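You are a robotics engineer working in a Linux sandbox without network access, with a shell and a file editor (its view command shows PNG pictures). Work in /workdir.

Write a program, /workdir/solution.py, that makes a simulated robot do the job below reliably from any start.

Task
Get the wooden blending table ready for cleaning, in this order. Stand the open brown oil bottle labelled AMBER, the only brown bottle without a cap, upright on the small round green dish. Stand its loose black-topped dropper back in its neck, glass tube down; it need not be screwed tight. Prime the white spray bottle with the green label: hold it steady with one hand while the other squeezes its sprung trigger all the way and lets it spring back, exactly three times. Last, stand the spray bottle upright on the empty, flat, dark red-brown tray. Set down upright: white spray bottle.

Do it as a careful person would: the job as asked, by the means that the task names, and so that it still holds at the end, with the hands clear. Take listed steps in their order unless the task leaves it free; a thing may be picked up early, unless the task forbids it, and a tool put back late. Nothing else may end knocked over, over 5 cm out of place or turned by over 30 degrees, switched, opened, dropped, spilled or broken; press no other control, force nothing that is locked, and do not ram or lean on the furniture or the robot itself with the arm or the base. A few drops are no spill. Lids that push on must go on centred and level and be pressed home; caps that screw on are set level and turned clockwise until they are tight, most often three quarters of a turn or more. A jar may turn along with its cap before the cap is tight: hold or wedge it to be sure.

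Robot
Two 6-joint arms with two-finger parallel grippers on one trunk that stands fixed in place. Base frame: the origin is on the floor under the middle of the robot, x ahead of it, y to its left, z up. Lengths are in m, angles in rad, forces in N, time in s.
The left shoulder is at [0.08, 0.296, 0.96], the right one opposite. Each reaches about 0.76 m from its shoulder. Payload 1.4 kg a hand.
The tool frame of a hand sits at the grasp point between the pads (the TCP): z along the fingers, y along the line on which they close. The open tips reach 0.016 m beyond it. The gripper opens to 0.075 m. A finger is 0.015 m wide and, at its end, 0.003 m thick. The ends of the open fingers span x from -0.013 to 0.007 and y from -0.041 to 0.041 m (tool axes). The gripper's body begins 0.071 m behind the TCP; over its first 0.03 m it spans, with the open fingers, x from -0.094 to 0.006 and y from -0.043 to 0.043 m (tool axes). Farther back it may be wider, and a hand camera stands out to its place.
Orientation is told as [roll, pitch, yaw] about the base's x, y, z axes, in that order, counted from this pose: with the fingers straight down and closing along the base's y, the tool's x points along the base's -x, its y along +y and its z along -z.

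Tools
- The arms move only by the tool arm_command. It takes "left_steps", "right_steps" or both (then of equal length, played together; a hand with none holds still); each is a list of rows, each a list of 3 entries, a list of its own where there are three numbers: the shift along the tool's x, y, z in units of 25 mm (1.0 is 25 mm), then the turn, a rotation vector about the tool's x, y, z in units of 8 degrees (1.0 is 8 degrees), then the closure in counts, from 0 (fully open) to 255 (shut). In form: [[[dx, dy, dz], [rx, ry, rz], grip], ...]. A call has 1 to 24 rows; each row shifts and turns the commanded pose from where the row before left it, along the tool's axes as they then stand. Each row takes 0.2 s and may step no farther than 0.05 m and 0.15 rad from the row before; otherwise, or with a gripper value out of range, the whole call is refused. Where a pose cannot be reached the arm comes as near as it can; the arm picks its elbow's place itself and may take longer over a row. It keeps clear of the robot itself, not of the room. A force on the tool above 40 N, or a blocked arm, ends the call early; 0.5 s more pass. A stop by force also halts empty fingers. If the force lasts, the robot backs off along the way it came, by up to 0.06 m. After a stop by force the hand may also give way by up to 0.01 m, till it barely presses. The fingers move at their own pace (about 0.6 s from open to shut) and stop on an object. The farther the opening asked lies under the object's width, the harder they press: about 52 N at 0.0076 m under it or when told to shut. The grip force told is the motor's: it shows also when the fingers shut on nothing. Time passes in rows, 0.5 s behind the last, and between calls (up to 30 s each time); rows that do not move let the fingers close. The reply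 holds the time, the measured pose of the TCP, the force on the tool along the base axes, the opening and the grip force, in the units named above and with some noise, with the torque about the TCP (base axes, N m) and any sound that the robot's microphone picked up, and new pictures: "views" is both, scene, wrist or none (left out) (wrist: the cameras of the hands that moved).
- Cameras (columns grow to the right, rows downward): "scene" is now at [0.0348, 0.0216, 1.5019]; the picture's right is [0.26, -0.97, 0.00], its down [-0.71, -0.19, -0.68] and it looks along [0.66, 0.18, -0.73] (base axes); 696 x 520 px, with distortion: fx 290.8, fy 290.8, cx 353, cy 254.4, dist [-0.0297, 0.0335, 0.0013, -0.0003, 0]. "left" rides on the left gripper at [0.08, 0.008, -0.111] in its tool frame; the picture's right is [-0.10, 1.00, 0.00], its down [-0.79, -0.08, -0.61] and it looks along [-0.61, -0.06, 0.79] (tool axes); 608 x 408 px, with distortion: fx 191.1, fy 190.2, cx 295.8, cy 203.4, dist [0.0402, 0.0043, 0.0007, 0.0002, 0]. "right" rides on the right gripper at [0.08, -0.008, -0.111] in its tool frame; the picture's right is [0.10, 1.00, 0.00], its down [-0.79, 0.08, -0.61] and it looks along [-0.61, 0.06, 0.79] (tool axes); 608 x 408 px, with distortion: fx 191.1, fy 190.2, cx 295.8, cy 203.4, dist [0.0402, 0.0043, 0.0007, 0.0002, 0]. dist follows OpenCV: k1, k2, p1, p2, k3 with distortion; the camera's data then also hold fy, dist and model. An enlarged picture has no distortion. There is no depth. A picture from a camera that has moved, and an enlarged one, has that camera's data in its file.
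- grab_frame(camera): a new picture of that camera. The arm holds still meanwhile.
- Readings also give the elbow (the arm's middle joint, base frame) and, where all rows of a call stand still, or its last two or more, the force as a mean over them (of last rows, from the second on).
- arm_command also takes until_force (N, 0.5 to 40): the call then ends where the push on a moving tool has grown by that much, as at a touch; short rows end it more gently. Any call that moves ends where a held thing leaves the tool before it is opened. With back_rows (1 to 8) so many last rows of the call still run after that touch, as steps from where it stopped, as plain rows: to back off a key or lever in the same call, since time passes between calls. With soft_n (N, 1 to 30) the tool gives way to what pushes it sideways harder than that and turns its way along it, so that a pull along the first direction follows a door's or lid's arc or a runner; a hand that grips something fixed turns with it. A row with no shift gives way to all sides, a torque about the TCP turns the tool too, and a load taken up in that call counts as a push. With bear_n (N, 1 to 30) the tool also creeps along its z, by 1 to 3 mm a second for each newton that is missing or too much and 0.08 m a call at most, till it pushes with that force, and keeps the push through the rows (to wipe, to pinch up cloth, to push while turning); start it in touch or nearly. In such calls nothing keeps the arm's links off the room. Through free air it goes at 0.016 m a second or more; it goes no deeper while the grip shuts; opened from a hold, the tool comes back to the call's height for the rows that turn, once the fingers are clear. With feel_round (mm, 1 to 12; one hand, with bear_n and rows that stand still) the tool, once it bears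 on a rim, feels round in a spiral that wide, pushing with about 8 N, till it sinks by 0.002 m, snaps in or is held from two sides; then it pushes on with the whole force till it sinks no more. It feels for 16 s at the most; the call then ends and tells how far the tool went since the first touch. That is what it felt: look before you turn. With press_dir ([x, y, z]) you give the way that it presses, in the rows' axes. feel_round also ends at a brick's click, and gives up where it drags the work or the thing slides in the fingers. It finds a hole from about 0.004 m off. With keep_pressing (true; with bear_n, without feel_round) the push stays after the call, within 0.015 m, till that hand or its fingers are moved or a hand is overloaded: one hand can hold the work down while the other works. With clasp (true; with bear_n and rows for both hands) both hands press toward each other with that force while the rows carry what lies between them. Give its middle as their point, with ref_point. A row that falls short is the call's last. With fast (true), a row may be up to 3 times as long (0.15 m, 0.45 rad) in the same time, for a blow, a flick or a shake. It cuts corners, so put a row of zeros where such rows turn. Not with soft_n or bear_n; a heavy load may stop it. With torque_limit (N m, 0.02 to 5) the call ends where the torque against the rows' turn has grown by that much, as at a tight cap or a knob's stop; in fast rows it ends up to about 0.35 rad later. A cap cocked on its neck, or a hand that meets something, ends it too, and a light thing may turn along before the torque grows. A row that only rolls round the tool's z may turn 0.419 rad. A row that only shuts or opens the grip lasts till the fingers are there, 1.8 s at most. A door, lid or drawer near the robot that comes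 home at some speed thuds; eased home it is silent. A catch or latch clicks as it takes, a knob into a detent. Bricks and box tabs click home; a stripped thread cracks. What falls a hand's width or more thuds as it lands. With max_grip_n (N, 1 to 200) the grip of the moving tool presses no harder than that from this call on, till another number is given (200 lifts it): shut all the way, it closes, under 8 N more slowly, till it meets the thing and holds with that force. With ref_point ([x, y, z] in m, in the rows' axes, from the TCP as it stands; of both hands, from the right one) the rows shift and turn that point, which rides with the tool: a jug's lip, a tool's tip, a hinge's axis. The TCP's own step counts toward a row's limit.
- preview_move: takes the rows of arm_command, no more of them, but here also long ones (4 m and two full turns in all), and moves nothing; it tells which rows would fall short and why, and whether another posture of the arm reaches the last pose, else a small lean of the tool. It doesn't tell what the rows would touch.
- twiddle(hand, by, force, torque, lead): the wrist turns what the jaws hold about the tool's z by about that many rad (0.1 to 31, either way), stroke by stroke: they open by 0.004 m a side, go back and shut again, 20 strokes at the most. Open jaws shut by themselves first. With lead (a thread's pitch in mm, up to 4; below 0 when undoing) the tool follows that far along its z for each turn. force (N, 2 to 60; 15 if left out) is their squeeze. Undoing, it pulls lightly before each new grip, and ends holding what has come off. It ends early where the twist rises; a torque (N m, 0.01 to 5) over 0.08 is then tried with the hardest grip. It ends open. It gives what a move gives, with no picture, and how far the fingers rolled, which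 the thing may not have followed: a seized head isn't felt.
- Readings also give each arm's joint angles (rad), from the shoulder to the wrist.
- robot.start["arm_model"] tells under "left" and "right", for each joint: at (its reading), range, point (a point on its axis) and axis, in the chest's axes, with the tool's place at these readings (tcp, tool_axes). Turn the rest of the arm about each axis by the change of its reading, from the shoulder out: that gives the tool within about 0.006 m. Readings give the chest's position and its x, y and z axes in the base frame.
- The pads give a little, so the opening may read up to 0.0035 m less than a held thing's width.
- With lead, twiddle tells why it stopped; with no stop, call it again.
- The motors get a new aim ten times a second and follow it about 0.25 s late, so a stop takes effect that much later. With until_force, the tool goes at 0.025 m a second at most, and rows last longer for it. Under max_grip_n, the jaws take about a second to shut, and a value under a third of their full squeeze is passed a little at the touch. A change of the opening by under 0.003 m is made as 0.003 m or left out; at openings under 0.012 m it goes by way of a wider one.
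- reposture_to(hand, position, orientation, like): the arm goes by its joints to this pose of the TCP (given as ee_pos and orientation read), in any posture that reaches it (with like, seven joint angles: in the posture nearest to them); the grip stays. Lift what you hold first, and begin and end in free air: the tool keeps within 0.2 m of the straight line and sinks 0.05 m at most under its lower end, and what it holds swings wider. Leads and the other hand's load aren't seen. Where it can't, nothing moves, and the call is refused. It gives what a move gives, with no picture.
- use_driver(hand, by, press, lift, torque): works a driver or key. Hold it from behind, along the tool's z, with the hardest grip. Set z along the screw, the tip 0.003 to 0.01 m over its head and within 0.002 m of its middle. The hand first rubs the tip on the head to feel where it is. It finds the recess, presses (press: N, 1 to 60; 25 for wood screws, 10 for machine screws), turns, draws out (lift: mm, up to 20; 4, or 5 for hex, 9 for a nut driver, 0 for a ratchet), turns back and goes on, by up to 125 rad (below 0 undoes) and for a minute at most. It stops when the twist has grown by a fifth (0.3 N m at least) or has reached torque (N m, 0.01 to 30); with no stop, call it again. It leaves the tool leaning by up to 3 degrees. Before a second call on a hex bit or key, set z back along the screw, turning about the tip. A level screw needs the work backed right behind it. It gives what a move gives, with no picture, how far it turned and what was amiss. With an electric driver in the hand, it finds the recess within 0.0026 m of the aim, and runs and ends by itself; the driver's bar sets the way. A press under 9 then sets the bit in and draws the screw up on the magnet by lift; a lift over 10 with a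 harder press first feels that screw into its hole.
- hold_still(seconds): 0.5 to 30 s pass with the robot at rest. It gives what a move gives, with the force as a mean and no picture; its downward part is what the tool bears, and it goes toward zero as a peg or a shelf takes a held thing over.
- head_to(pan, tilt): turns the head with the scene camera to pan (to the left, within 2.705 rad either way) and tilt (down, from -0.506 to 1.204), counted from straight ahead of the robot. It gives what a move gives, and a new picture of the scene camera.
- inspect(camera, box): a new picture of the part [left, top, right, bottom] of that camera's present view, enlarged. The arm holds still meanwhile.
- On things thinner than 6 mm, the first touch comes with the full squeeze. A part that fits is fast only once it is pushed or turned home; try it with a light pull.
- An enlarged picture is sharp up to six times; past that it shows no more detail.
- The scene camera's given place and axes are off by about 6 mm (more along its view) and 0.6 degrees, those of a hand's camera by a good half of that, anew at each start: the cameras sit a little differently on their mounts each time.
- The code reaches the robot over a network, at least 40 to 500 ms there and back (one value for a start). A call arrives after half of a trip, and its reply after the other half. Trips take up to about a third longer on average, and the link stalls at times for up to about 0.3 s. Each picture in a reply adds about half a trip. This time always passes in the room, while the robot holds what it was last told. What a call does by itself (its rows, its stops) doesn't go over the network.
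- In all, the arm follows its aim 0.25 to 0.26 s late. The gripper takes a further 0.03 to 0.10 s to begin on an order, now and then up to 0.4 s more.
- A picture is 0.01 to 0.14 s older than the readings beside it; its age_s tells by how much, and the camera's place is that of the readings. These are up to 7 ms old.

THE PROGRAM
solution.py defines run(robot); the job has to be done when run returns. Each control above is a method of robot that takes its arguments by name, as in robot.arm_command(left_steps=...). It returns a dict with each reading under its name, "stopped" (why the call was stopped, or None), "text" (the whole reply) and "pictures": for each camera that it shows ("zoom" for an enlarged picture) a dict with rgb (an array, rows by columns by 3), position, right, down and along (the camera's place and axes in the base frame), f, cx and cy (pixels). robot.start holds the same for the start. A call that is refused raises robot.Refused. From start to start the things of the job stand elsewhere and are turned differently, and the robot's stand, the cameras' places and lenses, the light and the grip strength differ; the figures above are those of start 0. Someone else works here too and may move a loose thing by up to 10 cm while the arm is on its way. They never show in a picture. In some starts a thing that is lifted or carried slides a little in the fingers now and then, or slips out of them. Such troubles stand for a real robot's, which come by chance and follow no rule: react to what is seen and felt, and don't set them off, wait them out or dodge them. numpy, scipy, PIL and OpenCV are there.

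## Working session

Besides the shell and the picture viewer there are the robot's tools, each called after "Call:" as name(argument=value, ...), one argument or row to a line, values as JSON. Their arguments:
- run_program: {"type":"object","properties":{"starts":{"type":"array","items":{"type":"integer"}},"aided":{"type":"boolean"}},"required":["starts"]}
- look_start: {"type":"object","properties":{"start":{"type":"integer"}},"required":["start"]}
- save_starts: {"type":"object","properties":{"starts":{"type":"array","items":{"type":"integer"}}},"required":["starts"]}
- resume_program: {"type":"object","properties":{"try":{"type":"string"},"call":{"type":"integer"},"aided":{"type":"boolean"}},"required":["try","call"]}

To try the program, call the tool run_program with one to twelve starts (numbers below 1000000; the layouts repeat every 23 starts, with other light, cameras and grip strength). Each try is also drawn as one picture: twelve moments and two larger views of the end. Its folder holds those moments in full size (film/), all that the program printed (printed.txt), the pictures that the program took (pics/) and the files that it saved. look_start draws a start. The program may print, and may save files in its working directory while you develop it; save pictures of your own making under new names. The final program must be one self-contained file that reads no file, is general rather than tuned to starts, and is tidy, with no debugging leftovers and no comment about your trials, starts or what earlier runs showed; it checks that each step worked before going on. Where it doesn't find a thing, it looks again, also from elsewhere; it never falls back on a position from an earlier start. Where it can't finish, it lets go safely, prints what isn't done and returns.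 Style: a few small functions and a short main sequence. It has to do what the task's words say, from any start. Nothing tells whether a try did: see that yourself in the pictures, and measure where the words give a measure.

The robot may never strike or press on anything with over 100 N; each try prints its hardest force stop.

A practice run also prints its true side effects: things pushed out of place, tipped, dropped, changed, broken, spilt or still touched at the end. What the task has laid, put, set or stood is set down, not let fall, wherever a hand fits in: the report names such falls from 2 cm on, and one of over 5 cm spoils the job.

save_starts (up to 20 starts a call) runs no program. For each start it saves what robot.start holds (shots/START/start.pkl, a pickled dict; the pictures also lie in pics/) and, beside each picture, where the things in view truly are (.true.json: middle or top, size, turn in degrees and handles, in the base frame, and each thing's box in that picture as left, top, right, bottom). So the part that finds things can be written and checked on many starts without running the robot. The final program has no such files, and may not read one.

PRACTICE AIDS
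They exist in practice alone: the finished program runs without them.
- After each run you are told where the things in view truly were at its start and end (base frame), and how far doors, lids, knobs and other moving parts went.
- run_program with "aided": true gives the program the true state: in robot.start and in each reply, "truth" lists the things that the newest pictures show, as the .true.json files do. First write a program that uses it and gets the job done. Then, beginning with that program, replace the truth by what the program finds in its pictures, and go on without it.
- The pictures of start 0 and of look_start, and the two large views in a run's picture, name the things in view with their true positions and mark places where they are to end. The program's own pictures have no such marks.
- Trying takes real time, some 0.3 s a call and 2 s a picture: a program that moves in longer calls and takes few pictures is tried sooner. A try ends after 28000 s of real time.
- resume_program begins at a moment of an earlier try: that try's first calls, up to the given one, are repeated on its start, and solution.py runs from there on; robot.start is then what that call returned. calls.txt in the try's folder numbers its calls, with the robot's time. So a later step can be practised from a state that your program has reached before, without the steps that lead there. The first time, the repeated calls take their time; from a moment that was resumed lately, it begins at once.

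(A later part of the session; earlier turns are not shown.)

```bash
cd /workdir
cp -r src dev/src_046; cat src/10_head.py src/20_view.py src/30_shapes.py src/40_fit.py src/45_find.py
```

```text
"""Oil bottle onto the dish, dropper into its neck, spray bottle primed and stood on the tray."""
from collections import namedtuple
from copy import copy
from itertools import cycle

import cv2
import numpy as np
from scipy.optimize import least_squares
from scipy.spatial.transform import Rotation, Slerp

TABLE = 0.93
UP = np.array([0.0, 0.0, 1.0])
DEG = np.pi / 180


class Setback(Exception):
    """A step did not go as planned."""


# ---------------------------------------------------------------- poses

Pose = namedtuple("Pose", "p R")
FINGERS_DOWN = np.diag([-1.0, 1.0, -1.0])
FINGERS_AHEAD = np.array([[0.0, 0.0, 1.0], [0.0, 1.0, 0.0], [-1.0, 0.0, 0.0]])


def rot(vector):
    return Rotation.from_rotvec(vector).as_matrix()


def rotvec(matrix):
    return Rotation.from_matrix(matrix).as_rotvec()


def unit(v):
    return v / np.linalg.norm(v, axis=-1, keepdims=True)


def level(heading):
    return np.array([np.cos(heading), np.sin(heading), 0.0])


def bearing(v):
    return np.arctan2(v[1], v[0])


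def shifted(pose, by):
    return Pose(pose.p + by, pose.R)


def within(frame, pose):
    """The pose as seen from frame."""
    return Pose((pose.p - frame.p) @ frame.R, frame.R.T @ pose.R)


def riding(frame, local):
    """The pose of what lies at local within frame."""
    return Pose(frame.p + frame.R @ local.p, frame.R @ local.R)


def apart(a, b):
    """The distance of two poses as seen from above."""
    return np.linalg.norm((a.p - b.p)[:2])


def lean(pose):
    return np.arccos(pose.R[2, 2].clip(-1, 1))


def paced(way, step):
    """Poses along a way of poses, at most step apart, that start and end gently."""
    turns = Rotation.from_matrix([pose.R for pose in way])
    points = np.array([pose.p for pose in way])
    lengths = np.maximum(np.linalg.norm(np.diff(points, axis=0), axis=1), 0.3 * (turns[1:] * turns[:-1].inv()).magnitude())
    marks = np.r_[0, np.cumsum(lengths + 1e-9)]
    t = np.linspace(0, 1, int(np.ceil(1.5 * marks[-1] / step)) + 1)[1:]
    at = marks[-1] * (t * t * (3 - 2 * t)).clip(0, 1)
    return list(map(Pose, np.stack([np.interp(at, marks, x) for x in points.T], 1), Slerp(marks, turns)(at).as_matrix()))


# ---------------------------------------------------------------- pictures

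class View:
    """A picture with its camera; turn and shift correct the camera's told pose."""

    def __init__(self, picture, turn=np.eye(3), shift=np.zeros(3)):
        self.rgb = picture["rgb"]
        self.size = np.array(self.rgb.shape[1::-1])
        self.position = picture["position"] + shift
        self.axes = np.array([picture[k] for k in ("right", "down", "along")]) @ turn.T
        self.focal = np.array([picture["f"], picture.get("fy", picture["f"])])
        self.centre = np.array([picture["cx"], picture["cy"]])
        self.dist = np.array(picture.get("dist", np.zeros(5)), float)

    def pixels(self, points):
        local = (points - self.position) @ self.axes.T
        xy = local[..., :2] / np.maximum(local[..., 2:], 1e-3)
        r2 = np.minimum((xy * xy).sum(-1, keepdims=True), 5)
        k1, k2, p1, p2, _ = self.dist
        swirl = np.array([p2, p1])
        xy = xy * (1 + k1 * r2 + k2 * r2 * r2 + 2 * (xy @ swirl)[..., None]) + swirl * r2
        return self.centre + self.focal * xy

    def rays(self, pixels):
        xy = (np.reshape(pixels, (-1, 1, 2)) - self.centre) / self.focal
        xy = cv2.undistortPoints(xy, np.eye(3), self.dist).reshape(-1, 2)
        return unit(np.c_[xy, np.ones(len(xy))] @ self.axes)

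    def depth(self, points):
        return (points - self.position) @ self.axes[2]

    def shows(self, pixels):
        return ((pixels >= 0) & (pixels <= self.size - 1)).all(-1)


def sample(image, pixels):
    """The image's values at pixels (any shape by 2), interpolated."""
    flat = pixels.reshape(-1, 2).astype(np.float32)
    padded = np.resize(flat, (len(flat) // 1024 + 1, 1024, 2))
    values = cv2.remap(image, padded, None, cv2.INTER_LINEAR, borderMode=cv2.BORDER_REPLICATE)
    return values.reshape(-1, *image.shape[2:])[:len(flat)].reshape(pixels.shape[:-1] + image.shape[2:])


def ramp(values, zero, one):
    return np.clip((values - zero) / (one - zero), 0, 1)


def table_grid(step):
    x, y = np.meshgrid(np.arange(0.28, 0.86, step), np.arange(-0.56, 0.66, step), indexing="ij")
    return np.stack([x, y, np.full_like(x, TABLE)], -1)


def wood_colour(view):
    """The table top's colour in this view, in a list that is empty if it isn't shown: the reference for all colours."""
    pixels = view.pixels(table_grid(0.01))
    seen = sample(view.rgb, pixels[view.shows(pixels)]).astype(float).reshape(-1, 3)
    wood = seen[(seen[:, 2] < 0.7 * seen[:, 0]) & (seen[:, 1] > 0.55 * seen[:, 0]) & (seen[:, 0] > 90)]
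    return [np.median(wood, 0)] if len(wood) > 30 else []


def colour_maps(view, wood):
    """For each colour class, how well each pixel belongs to it (0 to 1)."""
    rgb = (cv2.GaussianBlur(view.rgb.astype(np.float32), (0, 0), 0.7) / wood * [1, 0.71, 0.45]).astype(np.float32)
    r, g, b = cv2.split(rgb + 0.02)
    green = ramp(g / r, 1.0, 1.12) * ramp(g, 0.12, 0.2) * ramp(b / g, 1.25, 1.1)
    maps = {
        "rgb": rgb,
        "dark": ramp(r, 0.55, 0.35) * (1 - green),
        "black": ramp(r, 0.3, 0.17) * (1 - green),
        "green": green,
        "teal": ramp(g / r, 0.95, 1.15) * ramp(g, 0.07, 0.13) * ramp(b / r, 0.8, 1.0),
        "pale": ramp(b / r, 0.62, 0.76) * ramp(r, 0.4, 0.55) * (1 - green),
        "glaze": ramp(g / r, 0.87, 0.98) * ramp(g, 0.08, 0.15),
        "white": ramp(b / r, 0.55, 0.68) * ramp(g, 0.12, 0.25),
        "steel": ramp(b / r, 0.5, 0.65),
        "tray": np.maximum(ramp(g, 0.2, 0.13), ramp(g, 0.45, 0.35) * ramp(b / g, 0.68, 0.8)) * ramp(g / r, 1.1, 1.0),
        "dim": ramp(g, 0.47, 0.35) * ramp(r, 0.12, 0.2) * ramp(g / r, 1.02, 0.92),
    }
    maps["oil"] = np.maximum(maps["dark"], maps["pale"])
    maps["label"] = np.maximum(maps["dark"], maps["white"] * (1 - green))
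    return maps


def squaring(view, free):
    """The turn of the view that makes the room's straight edges upright and square."""
    grey = (255 * (cv2.cvtColor(view.rgb, cv2.COLOR_RGB2GRAY) / 255) ** 0.7).astype(np.uint8)
    ends = cv2.createLineSegmentDetector().detect(grey)[0].reshape(-1, 2, 2)
    length = np.linalg.norm(ends[:, 0] - ends[:, 1], axis=1)
    keep = (length > 12) & (sample(free, ends.mean(1)) > 0)
    a, b = view.rays(ends[keep, 0]), view.rays(ends[keep, 1])
    middle, normal, weight = unit(a + b), unit(np.cross(a, b)), np.sqrt(length[keep].clip(None, 80) / 20)

    def slants(x):
        return normal @ rot(x).T / np.sqrt((1 - (middle @ rot(x).T) ** 2).clip(0.05)) / DEG

    x = np.zeros(3)
    for scale in (5, 3, 2, 1.3, 1, 0.7):
        nearest = np.arange(len(normal)), np.abs(slants(x)).argmin(1)
        trust = weight / (1 + (slants(x)[nearest] / scale) ** 2)
        x = least_squares(lambda x: np.r_[trust * slants(x)[nearest], x / (4 * DEG)], x).x
    return rot(x)


# ---------------------------------------------------------------- the things' shapes
# Convex parts as point clouds; the origin is the middle of the foot, x along the nozzle.

def rings(*levels, power=2):
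    """Stacked rings from (half length, half width, height) in mm; a higher power squares them."""
    a = np.arange(0, 360, 7.5) * DEG
    c, s = (np.sign(f) * np.abs(f) ** (2 / power) for f in (np.cos(a), np.sin(a)))
    return np.vstack([np.c_[x * c, y * s, np.full_like(a, z)] for x, y, z in levels]) / 1000


def turned(*profile):
    return rings(*[(r, r, z) for r, z in profile])


def slab(half, *corners):
    """A plate of the given half thickness with (x, z) corners, in mm."""
    return np.array([(x, y, z) for x, z in corners for y in (-half, half)]) / 1000


SHAPES = {
    "bottle": [("label", turned((22.4, 14.1), (22.4, 54.4))),
               ("dark", turned((20.2, 0), (22.1, 2.5), (22.1, 14.1))),
               ("dark", turned((22.1, 54.4), (22.1, 62), (21.4, 67), (18.4, 72), (13.5, 76), (9.5, 78.5))),
               ("dark", turned((8.9, 78), (8.9, 93)))],
    "dropper": [("black", turned((13.15, 62.4), (13.15, 80.3), (11.6, 82.8))),
                ("black", turned((6.7, 82.8), (6.7, 95))),
                ("black", turned((6.7, 94), (7.5, 101.6), (6.2, 107.4), (2.5, 109.8)))],
    "dish": [("glaze", turned((39, 8.5), (39, 10)))],
    "tray": [("tray", rings((72.3, 52.3, 1), (74.5, 54.5, 7), (74.3, 54.3, 11.5), power=15))],
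    "spray": [("white", rings((47, 25, 0), *[(51, 29, z) for z in (6, 40, 70, 100)], (47, 27.5, 120), (37, 23.5, 140), power=2.8)),
              ("white", rings((37, 23.5, 140), (24, 18, 160), (17, 15, 172), power=2.3)),
              ("white", turned((15, 172), (13, 182), (13, 208))),
              ("white", slab(11, (-37, 238), (-20, 238), (43, 248), (44, 268), (-22, 269), (-31, 261))),
              ("white", slab(11, (-40, 231), (-35, 226), (-20, 238), (-37, 238))),
              ("teal", turned((16, 208), (16, 227))),
              ("teal", turned((10.5, 227), (10.5, 238))),
              ("teal", slab(5, (33.5, 245), (39.5, 246), (46, 222), (40, 222))),
              ("teal", slab(5, (40, 222), (46, 222), (44.5, 201), (38.5, 201))),
              ("teal", slab(7, (45, 252), (57, 252), (57, 267), (45, 267)))],
}
THINGS = ("spray", "dropper", "bottle", "dish", "tray")
FALLEN = {"bottle": "fallen bottle", "dropper": "fallen dropper"}
# On its side a thing has its top toward x, and its origin under the place where it is taken.
SHAPES["fallen bottle"] = [(colour, cloud[:, ::-1] + [-0.056, 0, 0.0224]) for colour, cloud in SHAPES["bottle"]]
SHAPES["fallen dropper"] = [(colour, cloud[:, ::-1] + [-0.074, 0, 0.0131]) for colour, cloud in SHAPES["dropper"]]


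def middle_of(shape):
    return np.mean([cloud.mean(0) for _, cloud in shape], 0)


def place(pose, local):
    return pose.p + local @ pose.R.T


def standing(p, yaw=0.0):
    return Pose(np.array([p[0], p[1], TABLE]), rot(UP * yaw))


# ---------------------------------------------------------------- fitting outlines

def uncovered(view, covers):
    """The mask of the pixels that these convex clouds leave free."""
    free = np.ones(view.rgb.shape[:2], np.uint8)
    for cloud in covers:
        if view.depth(cloud).min() > 0.02:
            cv2.fillConvexPoly(free, cv2.convexHull(view.pixels(cloud).astype(np.int32)), 0)
    return free


class Sight:
    """A view with its colour maps and the mask of its free pixels."""

    def __init__(self, view, wood, covers=()):
        self.view, self.maps, self.free = view, colour_maps(view, wood), uncovered(view, covers)

    def shows(self, pixels):
        return self.view.shows(pixels) & (sample(self.free, pixels) > 0)


def outline(view, shape, pose, count=50):
    """For each part: its colour, and the local points, pixels and outward normals of its visible outline."""
    hulls, toward = [], ((view.position - pose.p) @ pose.R) * [1, 1, 0]
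    for colour, cloud in shape:
        pixels = view.pixels(place(pose, cloud)).astype(np.float32)
        near = np.flatnonzero((np.abs(pixels - view.size / 2) < 2 * view.size).all(1))
        if len(near) > 3:
            order = near[cv2.convexHull(pixels[near], returnPoints=False)[:, 0]]
            hulls.append((colour, cloud[order], pixels[order], cloud.mean(0)))
    spacing = min(sum(cv2.arcLength(h[2], True) for h in hulls) / (count * (1 + len(hulls))), 400 / count)
    parts = []
    for colour, corners, hull, _ in hulls:
        sides = np.roll(hull, -1, 0) - hull
        lengths = np.r_[0, np.cumsum(np.linalg.norm(sides, axis=1))]
        marks = np.arange(0, lengths[-1] - 0.1, spacing / (4 if colour == "teal" else 1))
        at = np.interp(marks, lengths, np.arange(len(lengths)))
        k, share = at.astype(int), (at % 1)[:, None]
        local = corners[k] + share * (np.roll(corners, -1, 0) - corners)[k]
        pixels, normals = view.pixels(place(pose, local)), unit(sides[k][:, ::-1] * [1, -1])
        keep = (np.abs(pixels - view.size / 2) < 0.7 * view.size).all(1)
        for other_colour, _, other, middle in hulls:
            if other is not hull:
                beside = np.array([cv2.pointPolygonTest(other, q, False) < 0 for q in pixels + 2 * normals])
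                keep &= beside | (((local - middle) @ toward > 0) & ([colour, other_colour].count("teal") == 1))
        if keep.any():
            parts.append((colour, local[keep], pixels[keep], normals[keep]))
    return parts


def slide(sight, shape, pose, reach):
    """Score and pose where the outline, slid across the picture by up to reach, best parts colour from ground."""
    view = sight.view
    metres = view.depth(place(pose, middle_of(shape))) / view.focal[0]
    steps = np.linspace(-reach, reach, 21) / metres
    shifts = np.stack(np.meshgrid(steps, steps), -1).reshape(-1, 1, 2)
    gap, contrasts, shown = max(2.0, steps[1] - steps[0]), [], []
    for colour, _, pixels, normals in outline(view, shape, pose, 25):
        at = pixels + shifts
        contrasts.append(sample(sight.maps[colour], at - gap * normals) - sample(sight.maps[colour], at + gap * normals))
        shown.append(sight.shows(at))
    if not shown:
        return 0.0, pose
    shown = np.hstack(shown)
    score = (np.hstack(contrasts) * shown).mean(1) / shown.mean(1).clip(0.4)
    return score.max(), shifted(pose, shifts[score.argmax(), 0] @ view.axes[:2] * metres)


def edges(sight, shape, pose, width):
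    """Outline points, the pixels of the nearby edges, the normals, and how sure each edge is."""
    offsets = np.arange(-np.ceil(2.5 * width) - 3, np.ceil(2.5 * width) + 4)
    found = [(np.zeros((0, 3)), np.zeros((0, 2)), np.zeros((0, 2)), np.zeros(0))]
    for colour, local, pixels, normals in outline(sight.view, shape, pose):
        line = pixels[:, None] + offsets[:, None] * normals[:, None]
        rgb, member = sample(sight.maps["rgb"], line), sample(sight.maps[colour], line)
        change = np.linalg.norm(rgb[:, 4:-2] - rgb[:, 2:-4], axis=2)
        own = member[:, :-6] * (1 - 0.7 * member[:, 6:]) * np.exp(-0.5 * (offsets[3:-3] / width) ** 2)
        weight = change ** 2 * own + 1e-9
        hit = pixels + normals * (weight @ offsets[3:-3] / weight.sum(1))[:, None]
        sure = (np.minimum(change / 0.1, 1) * own).max(1)
        seen = sight.shows(line[:, 1:-1]).all(1)
        found.append((local[seen], hit[seen], normals[seen], sure[seen]))
    return [np.concatenate(column) for column in zip(*found)]


def tube_line(sight, backdrop, pose, reach):
    """Like edges, for the middle of the dropper's faint glass tube: a band 6 mm wide that the backdrop lacks."""
    view, cell, band = sight.view, 0.00025, np.r_[[-1 / 12] * 6, [1 / 25] * 25, [-1 / 12] * 6]
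    local = np.outer(np.linspace(0.009, 0.044, 36), UP)
    pixels = view.pixels(place(pose, local))
    normal = unit(pixels[-1] - pixels[0])[::-1] * [1, -1]
    across = normal * (cell * view.focal[0] / view.depth(place(pose, local)))[:, None]
    shifts, slants = np.arange(-int(reach / cell), int(reach / cell) + 1), np.arange(-12, 13)
    wide = shifts[-1] + slants[-1] + len(band) // 2
    line = pixels[:, None] + np.arange(-wide, wide + 1)[:, None] * across[:, None]
    behind = sample(backdrop.maps["rgb"], backdrop.view.pixels(view.position + view.rays(line)).reshape(line.shape))
    strip = cv2.GaussianBlur(np.log((sample(sight.maps["rgb"], line) + 0.1) / (behind + 0.1)), (0, 0), 1)
    changed = ramp(np.linalg.norm(strip - np.median(strip, 1, keepdims=True), axis=2), 0.03, 0.09)
    match = cv2.filter2D(changed, -1, band[None]) * cv2.erode(sight.shows(line).astype(np.uint8), np.ones_like(band[None]))
    ways = shifts[:, None, None] + slants[:, None] * np.linspace(-1, 1, len(local))
    scores = match[np.arange(len(local)), np.rint(ways).astype(int) + wide]
    best = np.unravel_index((scores.mean(2) - 0.0003 * slants ** 2).argmax(), ways.shape[:2])
    return local, pixels + ways[best][:, None] * across, normal, ramp(scores[best], 0.2, 0.5)


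def fit_tube(sight, backdrop, pose, ahead):
    """The dropper's pose once it is slid along ahead and swung about its collar to where the sight shows its tube."""
    local, hits, normal, sure = tube_line(sight, backdrop, pose, 0.012)
    collar, spread = 0.076 * UP, [0.008, 0.04]

    def pose_of(x):
        R = rot(x[1] * np.cross(UP, ahead)) @ pose.R
        return Pose(place(pose, collar) + x[0] * ahead - R @ collar, R)

    def misses(x):
        return np.r_[sure * ((sight.view.pixels(place(pose_of(x), local)) - hits) @ normal) / 2, x / spread]

    return pose_of(least_squares(misses, [0, 0], x_scale=spread).x)


def fit(sight, shape, guess, spread, start=None, rounds=1, pivot=None):
    """The pose that lays the outline on the picture's edges, and the share of the outline that is confirmed.

    spread: how far the guess may be off, along the base's axes (m) and about them (rad), at its middle or at pivot.
    """
    middle, start = middle_of(shape) if pivot is None else pivot, start or guess

    def pose_of(x):
        R = rot(x[3:]) @ guess.R
        return Pose(place(guess, middle) + x[:3] - R @ middle, R)

    def misses(x):
        return np.r_[sure * ((sight.view.pixels(place(pose_of(x), local)) - hits) * normals).sum(1) / 4, x / spread]

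    x = np.r_[place(start, middle) - place(guess, middle), rotvec(start.R @ guess.R.T)]
    for width in (8, 6, 4, 3, 2, 2) * rounds:
        local, hits, normals, sure = edges(sight, shape, pose_of(x), width)
        if sure.sum() < 12:
            return guess, 0.0
        now = misses(x)
        slopes = np.stack([misses(x + step) - now for step in 1e-5 * np.eye(6)], 1) / 1e-5
        x = x - np.linalg.lstsq(slopes, now, rcond=None)[0]
    return pose_of(x), float(np.mean(sure > 0.5))


# ---------------------------------------------------------------- finding things

def lattice(toward, across, heights):
    return np.stack(np.meshgrid(toward, across, heights), -1).reshape(-1, 3) / 1000


def arc(radii, height, half=180):
    a = np.linspace(-half, half, 12) * DEG
    return np.array([(r * np.cos(t), r * np.sin(t), height) for r in radii for t in a]) / 1000


# Colour, whether it is wanted, and points (toward the camera, across, up) where that is tested.
PROBES = {
    "bottle": [("dark", True, lattice(0, [-10, 0, 10], [68, 76])), ("dark", True, lattice(20, [-7, 0, 7], 5)),
               ("oil", True, lattice(0, [-14, 0, 14], [20, 35, 50])), ("oil", False, arc([33], 0, 80)),
               ("oil", False, lattice(0, [-30, 30, 0], [15, 45, 115]))],
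    "dropper": [("black", True, lattice(0, [-6, 0, 6], [68, 74, 80])), ("black", True, lattice(0, 0, [92, 100])),
                ("oil", False, lattice(0, [-20, 20], [62, 72, 82])), ("oil", False, lattice(12, [-8, 0, 8], [40, 52]))],
    "dish": [("green", True, arc([15, 30], 8)), ("green", False, arc([48], 8))],
    "tray": [("dim", True, arc([25, 48], 4)), ("dim", False, arc([100], 4))],
    "spray": [("pale", True, lattice(0, [-15, 0, 15], [105, 130, 150])), ("pale", True, lattice(0, 0, [180, 195, 260])),
              ("pale", True, lattice(22, [-8, 8], 3)), ("pale", False, lattice(0, [-28, 28], [185, 195])),
              ("pale", False, arc([60], 0, 70))],
    "fallen bottle": [("label", True, arc([4, 14], 24)), ("dark", True, arc([12, 24], 24)), ("dark", False, arc([65, 80], 10))],
    "fallen dropper": [("black", True, arc([2, 8], 13)), ("dark", False, arc([30, 45], 5))],
}
YAWS = dict.fromkeys(["spray", *FALLEN.values()], np.arange(0, 360, 15) * DEG) | {"tray": np.arange(0, 180, 10) * DEG}


def candidates(sight, kind, most=5):
    """The places on the table where the colours best suit a standing thing of this kind."""
    spots = table_grid(0.004).reshape(-1, 3)
    score = np.ones(len(spots))
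    for colour, wanted, points in PROBES[kind]:
        toward = unit((sight.view.position - spots) * [1, 1, 0])
        frames = np.stack([toward, np.cross(UP, toward), np.broadcast_to(UP, toward.shape)], 1)
        pixels = sight.view.pixels(spots[:, None] + points @ frames)
        values = sample(sight.maps[colour], pixels)
        score *= ((values if wanted else 1 - values) * sight.view.shows(pixels)).mean(1)
        spots, score = spots[score > 0.12], score[score > 0.12]
        if not len(spots):
            return []
    best = []
    for spot in spots[np.argsort(-score)]:
        if len(best) < most and all(np.linalg.norm(spot - other) > 0.045 for other in best):
            best.append(spot)
    return best


def capped(sight, pose):
    """Whether this bottle wears a black cap where an open one shows its brown neck."""
    frame = Pose(pose.p, rot(UP * bearing(sight.view.position - pose.p)))
    neck, shoulder = (np.median(sample(sight.maps["rgb"][..., 0], sight.view.pixels(place(frame, points))))
                      for points in (lattice(8, range(-5, 6), range(85, 92)), lattice(19, range(-9, 10), range(62, 73))))
    return neck < 0.6 * shoulder


def front_edge(sight):
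    """How far ahead the table top begins."""
    grid = table_grid(0.005)[:50, 50:170]
    off = np.median(sample(sight.maps["dim"], sight.view.pixels(grid)), 1) > 0.5
    return grid[np.flatnonzero(off).max() if off.any() else 0, 0, 0]


def clutter(sight, edge, known):
    """Blocks round the dark, tall things that stand on the table besides the known ones."""
    grid = table_grid(0.008)

    def share(colour, heights):
        return np.mean([sample(sight.maps[colour], sight.view.pixels(grid + h * UP)) for h in heights], 0)

    solid = (share("dark", [0.004, 0.07, 0.08, 0.1]) > 0.75) & (share("oil", [0.02, 0.04, 0.055]) > 0.75)
    solid &= sight.view.shows(sight.view.pixels(grid)) & (grid[..., 0] > edge + 0.12)
    for kind, pose in known.items():
        solid &= np.linalg.norm((grid - pose.p)[..., :2], axis=2) > (0.1 if kind == "tray" else 0.055)
    fronts = [strip[marks] for strip, marks in zip(np.array_split(grid, 50, 1), np.array_split(solid, 50, 1))]
    return [(cells[0, 0] + 0.15, cells[:, 1].mean(), 0, 0.15, 0.012, 0.005, TABLE, TABLE + 0.13) for cells in fronts if len(cells) > 3]
```

```bash
cd /workdir && cat src/50_arm.py src/60_plan.py
```

```text
# ---------------------------------------------------------------- the arms
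# A stance is a pose of the TCP: x, y, z, heading, pitch. The jaws are level, but fingers
# that point well down also slant away from the robot, which lets the arm reach farther.

OPEN, SHUT, STEEP = 0.075, 255, 90 * DEG
PIVOT = np.array([0, 0, 0.22])  # from where a hand's unread tilt begins to its TCP
FINGER_TIP = np.array([(6, 0, 16), (6, 3, 16), (-9, 0, 16), (-15, 0, 0), (-22, 0, -10), (6, 0, -10), (6, 7.5, -10)]) / 1000
FINGER_ROOT = np.array([(-22, 0, -10), (6, 7.5, -10), (6, 0, -10), (-56, 0, -43), (-80, 0, -58), (6, 23.5, -48),
                        (6, 23.5, -70), (-60, 23.5, -70)]) / 1000
PALM = lattice([-94, -44, 6], [-43, 0, 43], [-71, -98])
WRIST = np.array([(-44, 0, -115, 30), (-44, 0, -160, 38), (-105, 0, -166, 38), (82, 0, -119, 17), (45, 0, -120, 8),
                  (12, 0, -121, 8)]) / 1000


def finger_parts(opening, outward=1):
    """The convex parts of both fingers; the root of the inner one is shorter."""
    parts = [(FINGER_TIP, 1), (FINGER_ROOT, 1), (FINGER_TIP, -1), (np.maximum(FINGER_ROOT, [-1, -1, -0.062]), -1)]
    return [(part + [0, opening / 2, 0]) * [1, side * outward, 1] for part, side in parts]


def hand_parts(opening):
    return finger_parts(opening) + [PALM]


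def hand_balls(opening):
    """The hand as balls (x, y, z, radius) in the tool frame."""
    points = np.unique(np.vstack(hand_parts(opening)), axis=0)
    return np.vstack([np.c_[points, np.full(len(points), 0.004)], WRIST])


def pose_at(stance):
    stance = np.asarray(stance)
    heading, pitch = stance[..., 3:4], stance[..., 4:5]
    slant = -20 * DEG * np.sin(heading) * ramp(pitch, 46 * DEG, 55 * DEG)
    return Pose(stance[..., :3], rot(heading * UP) @ rot(slant * [1, 0, 0]) @ rot(pitch * [0, 1, 0]) @ FINGERS_AHEAD)


def stance_of(pose):
    heading = bearing(np.cross(pose.R[:, 1], UP))
    return np.r_[pose.p, heading, np.arctan2(-pose.R[2, 2], pose.R[:, 2] @ level(heading))]


def linkage(base, poses):
    """For many poses: whether the arm reaches them, its strain, and balls along its links."""
    x, y, z = np.moveaxis(poses.R, -1, 0)
    wrist = poses.p - 0.1663 * z - 0.044 * x - base
    out = unit(wrist * [1, 1, 0])
    side = np.cross(UP, out)
    bend, pitch = np.arcsin((z * side).sum(1).clip(-1, 1)), np.arctan2(-z[:, 2], (z * out).sum(1))
    roll, radius = np.arctan2((x * side).sum(1), (y * side).sum(1)), (wrist * out).sum(1)
    far, high = radius - 0.02 - 0.074 * np.cos(pitch), wrist[:, 2] + 0.074 * np.sin(pitch)
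    span = np.hypot(far, high)
    upper = np.arctan2(high, far) + np.arccos(((0.264 ** 2 + span ** 2 - 0.2522 ** 2) / (0.528 * span)).clip(-1, 1))
    elbow_far, elbow_high = 0.264 * np.cos(upper), 0.264 * np.sin(upper)
    flex = pitch + np.arctan2(high - elbow_high, far - elbow_far) - 0.24
    reached = ((span < 0.511) & (span > 0.17) & (radius > 0.07) & (out[:, 0] > 0.1) & (upper < 2.7)
               & (np.abs(flex) < 1.42) & (np.abs(bend) < 1.2) & (np.abs(roll) < 1.95))
    elbow, joint = (base + (0.02 + f)[:, None] * out + h[:, None] * UP for f, h in ((elbow_far, elbow_high), (far, high)))
    links = [elbow + t * (joint - elbow) for t in np.linspace(0, 1, 5)] + [(elbow + base) / 2]
    balls = np.dstack([np.stack(links, 1), np.full((len(span), len(links)), 0.05)])
    return reached, bend ** 2 + 2 * ramp(span, 0.475, 0.51), balls


class Arm:
    """One arm. Its pose is the reading, corrected by what the cameras last showed."""

    def __init__(self, robot, side):
        self.robot, self.side = robot, side
        outward = 1 if side == "left" else -1
        self.base = np.array([0.06, 0.3 * outward, 0.96])
        self.home = np.r_[self.base + 0.2 * level(30 * DEG * outward) + 0.19 * UP, 30 * DEG * outward, 40 * DEG]
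        self.reply, self.grip, self.grasp, self.holding = robot.start, 0, None, 0.0
        self.turn, self.shift, self.shifts = np.eye(3), np.zeros(3), []
        self.command = self.reading

    @property
    def reading(self):
        turn = Rotation.from_euler("xyz", self.reply[self.side + "_orientation"]).as_matrix()
        return Pose(np.array(self.reply[self.side + "_ee_pos"]), turn @ FINGERS_DOWN)

    @property
    def pose(self):
        p, R = self.reading
        return Pose(p + self.shift + R @ (self.turn @ PIVOT - PIVOT), R @ self.turn)

    @property
    def lead(self):
        """How far the command lies ahead of the tool; it grows with the load on the soft joints."""
        return within(self.reading, self.command)

    @property
    def width(self):
        return self.reply[self.side + "_width"]

    @property
    def balls(self):
        """The hand and the links as balls, where they are now."""
        own, pose = hand_balls(self.width), self.pose
        return np.vstack([np.c_[place(pose, own[:, :3]), own[:, 3]], linkage(self.base + self.shift, Pose(pose.p[None], pose.R[None]))[2][0]])

    def send(self, rows, **options):
        self.reply = self.robot.arm_command(**{self.side + "_steps": rows}, **options)
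        astray = self.grip < SHUT and np.linalg.norm(rotvec(self.lead.R)) > 4 * DEG
        if astray or self.reply["stopped"]:  # the command was cut short
            self.command = self.reading
        if self.width < self.holding:
            self.lose_hold()
        if self.reply["stopped"]:
            raise Setback(f"the {self.side} arm was stopped: {self.reply['stopped']}")

    def lose_hold(self):
        self.holding = 0.0
        raise Setback(f"the {self.side} hand has lost its hold")

    def follow(self, way, step):
        poses = [self.pose] + paced([self.pose] + way, step)
        for first in range(0, len(poses) - 1, 24):
            rows, lead = [], self.lead
            for last, pose in zip(poses[first:], poses[first + 1:first + 25]):
                shift, turn, axes = pose.p - last.p, pose.R @ last.R.T, self.command.R
                rows.append([(shift @ axes / 0.025).tolist(), (rotvec(turn) @ axes / (8 * DEG)).tolist(), self.grip])
                self.command = Pose(self.command.p + shift, turn @ axes)
            self.send(rows)
            if "out of reach" in self.reply["text"]:  # the command has stayed behind with the tool
                self.command = riding(self.reading, lead)

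    def move(self, goal, step=0.015, near=None):
        """Go straight to goal; with near, correct till the hand rests that near it or something is in its way."""
        self.follow([goal], step)
        unmet = np.zeros(3)
        for _ in range(4 if near else 0):
            miss = goal.p - self.pose.p
            if np.linalg.norm(miss) < near:
                return
            self.follow([goal], step)
            left = goal.p - self.pose.p
            unmet += left
            if np.linalg.norm(unmet) > 0.016 and np.linalg.norm(left) > max(0.006, 0.75 * np.linalg.norm(miss)):
                return self.follow([shifted(self.pose, -unmet)], step)

    def ease(self, goal, lead):
        """Go toward goal while the command falls back to the given lead, so that a support takes the load over."""
        rest = riding(self.reading, lead)
        self.move(Pose(goal.p + rest.p - self.command.p, rest.R @ self.command.R.T @ goal.R), step=0.008)

    def jaws(self, opening, force=30):
        """Open or shut the fingers, and tell whether something clicked."""
        self.grip, self.holding = int(round(SHUT * (1 - opening / OPEN))), 0.0
        self.send([[[0, 0, 0], [0, 0, 0], self.grip]], max_grip_n=force)
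        return "click" in (self.reply.get("heard") or "")


# ---------------------------------------------------------------- planning
# An obstacle is an upright rounded block: x, y, yaw, half length, half width, rounding, bottom, top.

BLOCKS = {  # ahead of the middle, half length, half width, rounding, bottom, top
    "bottle": [(0, 0, 0, 0.022, 0, 0.093)],
    "dropper": [(0, 0, 0, 0.018, 0, 0.112)],
    "dish": [(0, 0, 0, 0.03, -0.1, -0.005)],
    "tray": [(0, 0.065, 0.045, 0, -0.1, -0.005)],
    "spray": [(0, 0.022, 0, 0.03, 0, 0.14), (0, 0, 0, 0.026, 0.14, 0.2), (0.01, 0.038, 0, 0.014, 0.2, 0.27)],
    "fallen bottle": [(-0.01, 0.026, 0, 0.022, 0, 0.045)],
    "fallen dropper": [(-0.02, 0.045, 0, 0.012, 0, 0.026)],
}
LOADS = {  # the carried thing as balls
    "bottle": np.array([(0, 0, z, 22) for z in (25, 65)]) / 1000,
    "dropper": np.array([(0, 0, z, 8) for z in (8, 35, 70)]) / 1000,
    "spray": np.array([(x, 0, z, 30) for x in (-22, 22) for z in (32, 70, 110)] + [(x, 0, 245, 25) for x in (-20, 38)]) / 1000,
    "fallen bottle": np.array([(x, 0, 22, 22) for x in (-36, 14)]) / 1000,
    "fallen dropper": np.array([(x, 0, 13, 11) for x in (-65, -30, 0, 25)]) / 1000,
}

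# height on the thing, distance short of its axis, pitch, heading from the thing's x, jaw opening, width when
# held, force, stand-off behind and above, how much the planner dislikes it, and offset along the thing's x.
Grasp = namedtuple("Grasp", "height short pitch heading opening width force back up cost ahead", defaults=[0])
AROUND = np.arange(0, 360, 10) * DEG
BODY = [Grasp(0.065, 0.012, 20 * DEG, h, OPEN, 0.058, 45, 0.095, 0.05, 0) for h in (0, np.pi)]
GRASPS = {
    "bottle": [Grasp(0.056, short, p * DEG, h, OPEN, 0.043, 20, 0.075, 0.05, (35 - p) / 50 + 200 * short)
               for p, short in ((20, 0), (25, 0), (30, 0), (35, 0), (20, 0.005), (20, 0.01)) for h in AROUND],
    "dropper": [Grasp(0.076, 0, p * DEG, h, opening, 0.027, 20, 0.05, 0.08, (45 - p) / 50 + (opening < OPEN))
                for opening in (OPEN, 0.05) for p in (25, 30, 35, 40, 45) for h in AROUND],
    "spray": BODY + [Grasp(0.187, -0.005, 0, h * DEG, 0.056, 0.03, 45, 0.094, 0, 1.5 + 0.7 * (abs(h) > 80))
                     for h in (*range(-90, 91, 15), 180)],
    "fallen bottle": [Grasp(0.025 if p < 50 else 0.029, 0, p * DEG, h, 0.068, 0.043, 20, 0.03, 0.06, (75 - p) / 80)
                      for p in (35, 45, 55, 65, 75) for h in (0, np.pi)],
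    "fallen dropper": [Grasp(0.019 if p < 50 else 0.024, 0, p * DEG, h, 0.044, 0.027, 20, 0.03, 0.06, (75 - p) / 80)
                       for p in (38, 45, 55, 65, 75) for h in (0, np.pi)],
}
RIGHTING = {  # a grasp on the fallen thing, and the same once the thing is upright
    "bottle": (Grasp(0.029, 0.002, 110 * DEG, 0, 0.068, 0.043, 20, -0.012, 0.05, 0), GRASPS["bottle"][0]._replace(short=0.007)),
    "dropper": (Grasp(0.024, 0.002, 115 * DEG, 0, 0.044, 0.027, 20, -0.012, 0.05, 0), GRASPS["dropper"][0]._replace(short=0.011)),
}
LIFT = {"bottle": 0.028, "dropper": 0.112, "spray": 0.044, "fallen bottle": 0.028, "fallen dropper": 0.028}
HOLDS = [BODY[0]._replace(short=0.015), BODY[1]._replace(short=0.024, cost=0.2)]  # the second keeps clear of the trigger
PINCHES = [Grasp(0.204, 0.003, 10 * DEG, h, OPEN, 0.0505, 60, 0.07, 0, 0, 0.0145) for h in (-np.pi / 2, np.pi / 2)]
TIGHT, ROOMY = 0.014, 0.04
Carry = namedtuple("Carry", "arm kind grasp source goal")


def yaw_of(pose):
    return bearing(pose.R[:, 0])


def blocks_of(kind, pose):
    yaw = yaw_of(pose)
    return [(*(pose.p + ahead * level(yaw))[:2], yaw, *size, pose.p[2] + low, pose.p[2] + high)
            for ahead, *size, low, high in BLOCKS[kind]]


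def gaps(balls, blocks):
    """The distance from each ball to the nearest block."""
    x, y, z, radius = np.moveaxis(balls, -1, 0)
    least = np.ones_like(x)
    for bx, by, yaw, long, wide, rounding, low, high in blocks:
        c, s = np.cos(yaw), np.sin(yaw)
        along, across = np.abs((x - bx) * c + (y - by) * s) - long, np.abs((y - by) * c - (x - bx) * s) - wide
        beside, above = np.hypot(along.clip(0), across.clip(0)) - rounding, np.maximum(low - z, z - high)
        least = np.minimum(least, np.hypot(beside.clip(0), above.clip(0)) + np.maximum(beside, above).clip(None, 0))
    return least - radius


def room(arm, stances, blocks, load=None, opening=OPEN):
    """For each stance, the clearance of arm and load (-1 out of reach) and the arm's strain."""
    poses = pose_at(stances.reshape(-1, 5))
    reached, strain, links = linkage(arm.base + arm.shift, poses)
    own = hand_balls(opening) if load is None else np.vstack([hand_balls(0.05), load])
    hand = np.dstack([poses.p[reached, None] + own[:, :3] @ poses.R[reached].transpose(0, 2, 1),
                      np.tile(own[:, 3], (reached.sum(), 1))])
    floor = (hand[..., 2] - hand[..., 3]).min(1) - TABLE + 0.02
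    clear = np.full(len(reached), -1.0)
    clear[reached] = np.minimum(gaps(np.hstack([hand, links[reached]]), blocks).min(1), floor)
    return clear.reshape(stances.shape[:-1]), strain.reshape(stances.shape[:-1])


def sweep(arm, a, b, shares):
    """Stances from a to b, swinging about the arm's base; a share is one number, or one for each coordinate."""
    def polar(s):
        d = s[..., :2] - arm.base[:2]
        yaw = np.arctan2(d[..., 1], d[..., 0])
        bend = (s[..., 3] - yaw + np.pi) % (2 * np.pi) - np.pi
        return np.stack([yaw, np.hypot(d[..., 0], d[..., 1]), s[..., 2], bend, s[..., 4]], -1)[..., None, :]

    yaw, far, z, bend, pitch = np.moveaxis(polar(a) + shares.reshape(len(shares), -1) * (polar(b) - polar(a)), -1, 0)
    return np.stack([arm.base[0] + far * np.cos(yaw), arm.base[1] + far * np.sin(yaw), z, yaw + bend, pitch], -1)


def route(arm, a, b, blocks, load=None):
    """The clearance and the stances of a roomy, short way from a to b; a load stays level and at its height."""
    direct = room(arm, sweep(arm, a, b, np.linspace(0.05, 1, 40)), blocks, load)[0].min()
    if direct > ROOMY:
        return direct, [a, b]
    shares, luck = np.linspace(0, 1, 20), np.random.default_rng(0)
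    scatter = np.linspace(0, 1.4, 250)[:, None] * ([0.09, 0.09, 0.07, 0.35, 0.15] if load is None else [0.08, 0.08, 0, 0.3, 0])
    vias = sweep(arm, a, b, np.array([0.5])) + luck.normal(size=scatter.shape) * scatter
    vias = np.vstack([vias, sweep(arm, a, b, luck.integers(0, 3, (60, 5)) / 2)])
    ways = np.hstack([sweep(arm, a, vias, shares), sweep(arm, vias, b, shares)])
    clear = room(arm, ways[:, 2:], blocks, load)[0]
    strides = np.linalg.norm(np.diff(ways[:, 1:], axis=1) * [1, 1, 1, 0.2, 0.2], axis=2)
    costs = (strides * (1 + 40 * np.exp(-clear.clip(-0.03) / 0.015))).sum(1) + 300 * (TIGHT - clear.min(1)).clip(0)
    return clear[costs.argmin()].min(), [a, vias[costs.argmin()], b]


def grasp_stance(grasp, pose):
    heading = yaw_of(pose) + grasp.heading
    return np.r_[place(pose, np.array([grasp.ahead, 0, grasp.height])) - grasp.short * level(heading), heading, grasp.pitch]


def stand_off(grasp, stance):
    """Where the hand waits and looks before it closes in, and where it goes after letting go."""
    heading = stance[..., 3:4]
    return stance + np.concatenate([-grasp.back * np.cos(heading), -grasp.back * np.sin(heading),
                                    0 * heading + grasp.up, 0 * heading, 0 * heading], -1)


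def raised(stance, by):
    return stance + np.multiply.outer(by, [0, 0, 1, 0, 0])


def load_of(kind, grasp):
    hand = pose_at(grasp_stance(grasp, standing([0, 0])))
    return np.c_[(LOADS[kind][:, :3] + TABLE * UP - hand.p) @ hand.R, LOADS[kind][:, 3]]


def merit(arm, grasp, stances, blocks, lifts=0.0):
    """How good it is to grasp or let go at each stance: roomy and unstrained; -inf where it can't be done."""
    off = stand_off(grasp, stances)
    clear, strain = room(arm, np.stack([stances, off, (stances + off) / 2, raised(stances, lifts)], -2), blocks, None, grasp.opening)
    clear = clear.min(-1)
    return np.where(clear > TIGHT, 60 * clear.clip(None, ROOMY) - strain.max(-1), -np.inf)


def put_merits(arm, kind, grasp, goals, blocks):
    """How good each goal is for a thing held with this grasp."""
    feet, headings = np.array([g.p for g in goals]), np.array([yaw_of(g) for g in goals]) + grasp.heading
    ahead = np.c_[np.cos(headings), np.sin(headings), 0 * headings]
    puts = np.c_[feet + grasp.height * UP - grasp.short * ahead, headings, 0 * headings + grasp.pitch]
    merits = merit(arm, grasp, puts, blocks, LIFT[kind] + TABLE - feet[:, 2])
    if kind == "dropper":  # the head and the hand have to see the tube from different sides
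        merits -= 4 * ramp(np.abs(np.cross(ahead, unit(feet * [1, 1, 0]))[:, 2]), 0.65, 0.2)
    return merits


def hover(kind, grasp, pose):
    """The stance in which the thing is carried over this pose."""
    return raised(grasp_stance(grasp, pose), LIFT[kind] + TABLE - pose.p[2])


def plan_carry(arms, kind, pose, goals, costs, blocks, target):
    """The best arm, grasp and goal to carry a thing with, or None. target: the blocks of what it goes onto."""
    options, around = [], blocks + target
    for arm in arms:
        for grasp in GRASPS[kind]:
            pick = grasp_stance(grasp, pose)
            first = merit(arm, grasp, pick, around, LIFT[kind]) - grasp.cost
            if first > -np.inf:
                total = first + put_merits(arm, kind, grasp, goals, blocks) - costs
                options += [(total[k], arm, grasp, goals[k]) for k in np.argsort(-total)[:3] if total[k] > -np.inf]
    for _, arm, grasp, goal in sorted(options, key=lambda option: -option[0])[:12]:
        ways = [(arm.home, stand_off(grasp, grasp_stance(grasp, pose)), around + blocks_of(kind, pose)),
                (hover(kind, grasp, pose), hover(kind, grasp, goal), blocks, load_of(kind, grasp)),
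                (stand_off(grasp, grasp_stance(grasp, goal)), arm.home, around + blocks_of(kind, goal))]
        if all(route(arm, *way)[0] > TIGHT for way in ways):
            return Carry(arm, kind, grasp, pose, goal)
    return None


def priming_merits(arms, poses, blocks):
    """For each pose of the spray bottle, the merit of the best way to prime it, and that way."""
    def merits_of(arm, grasp):
        return merit(arm, grasp, np.array([grasp_stance(grasp, pose) for pose in poses]), blocks) - grasp.cost

    ways = [(holder, hold, squeezer, pinch) for holder, squeezer in (arms, arms[::-1]) for hold in HOLDS for pinch in PINCHES
            if np.sin(hold.heading - pinch.heading) * squeezer.base[1] > 0]
    merits = [merits_of(*way[:2]) + merits_of(*way[2:]) for way in ways]
    return np.max(merits, 0), [ways[k] for k in np.argmax(merits, 0)]
```

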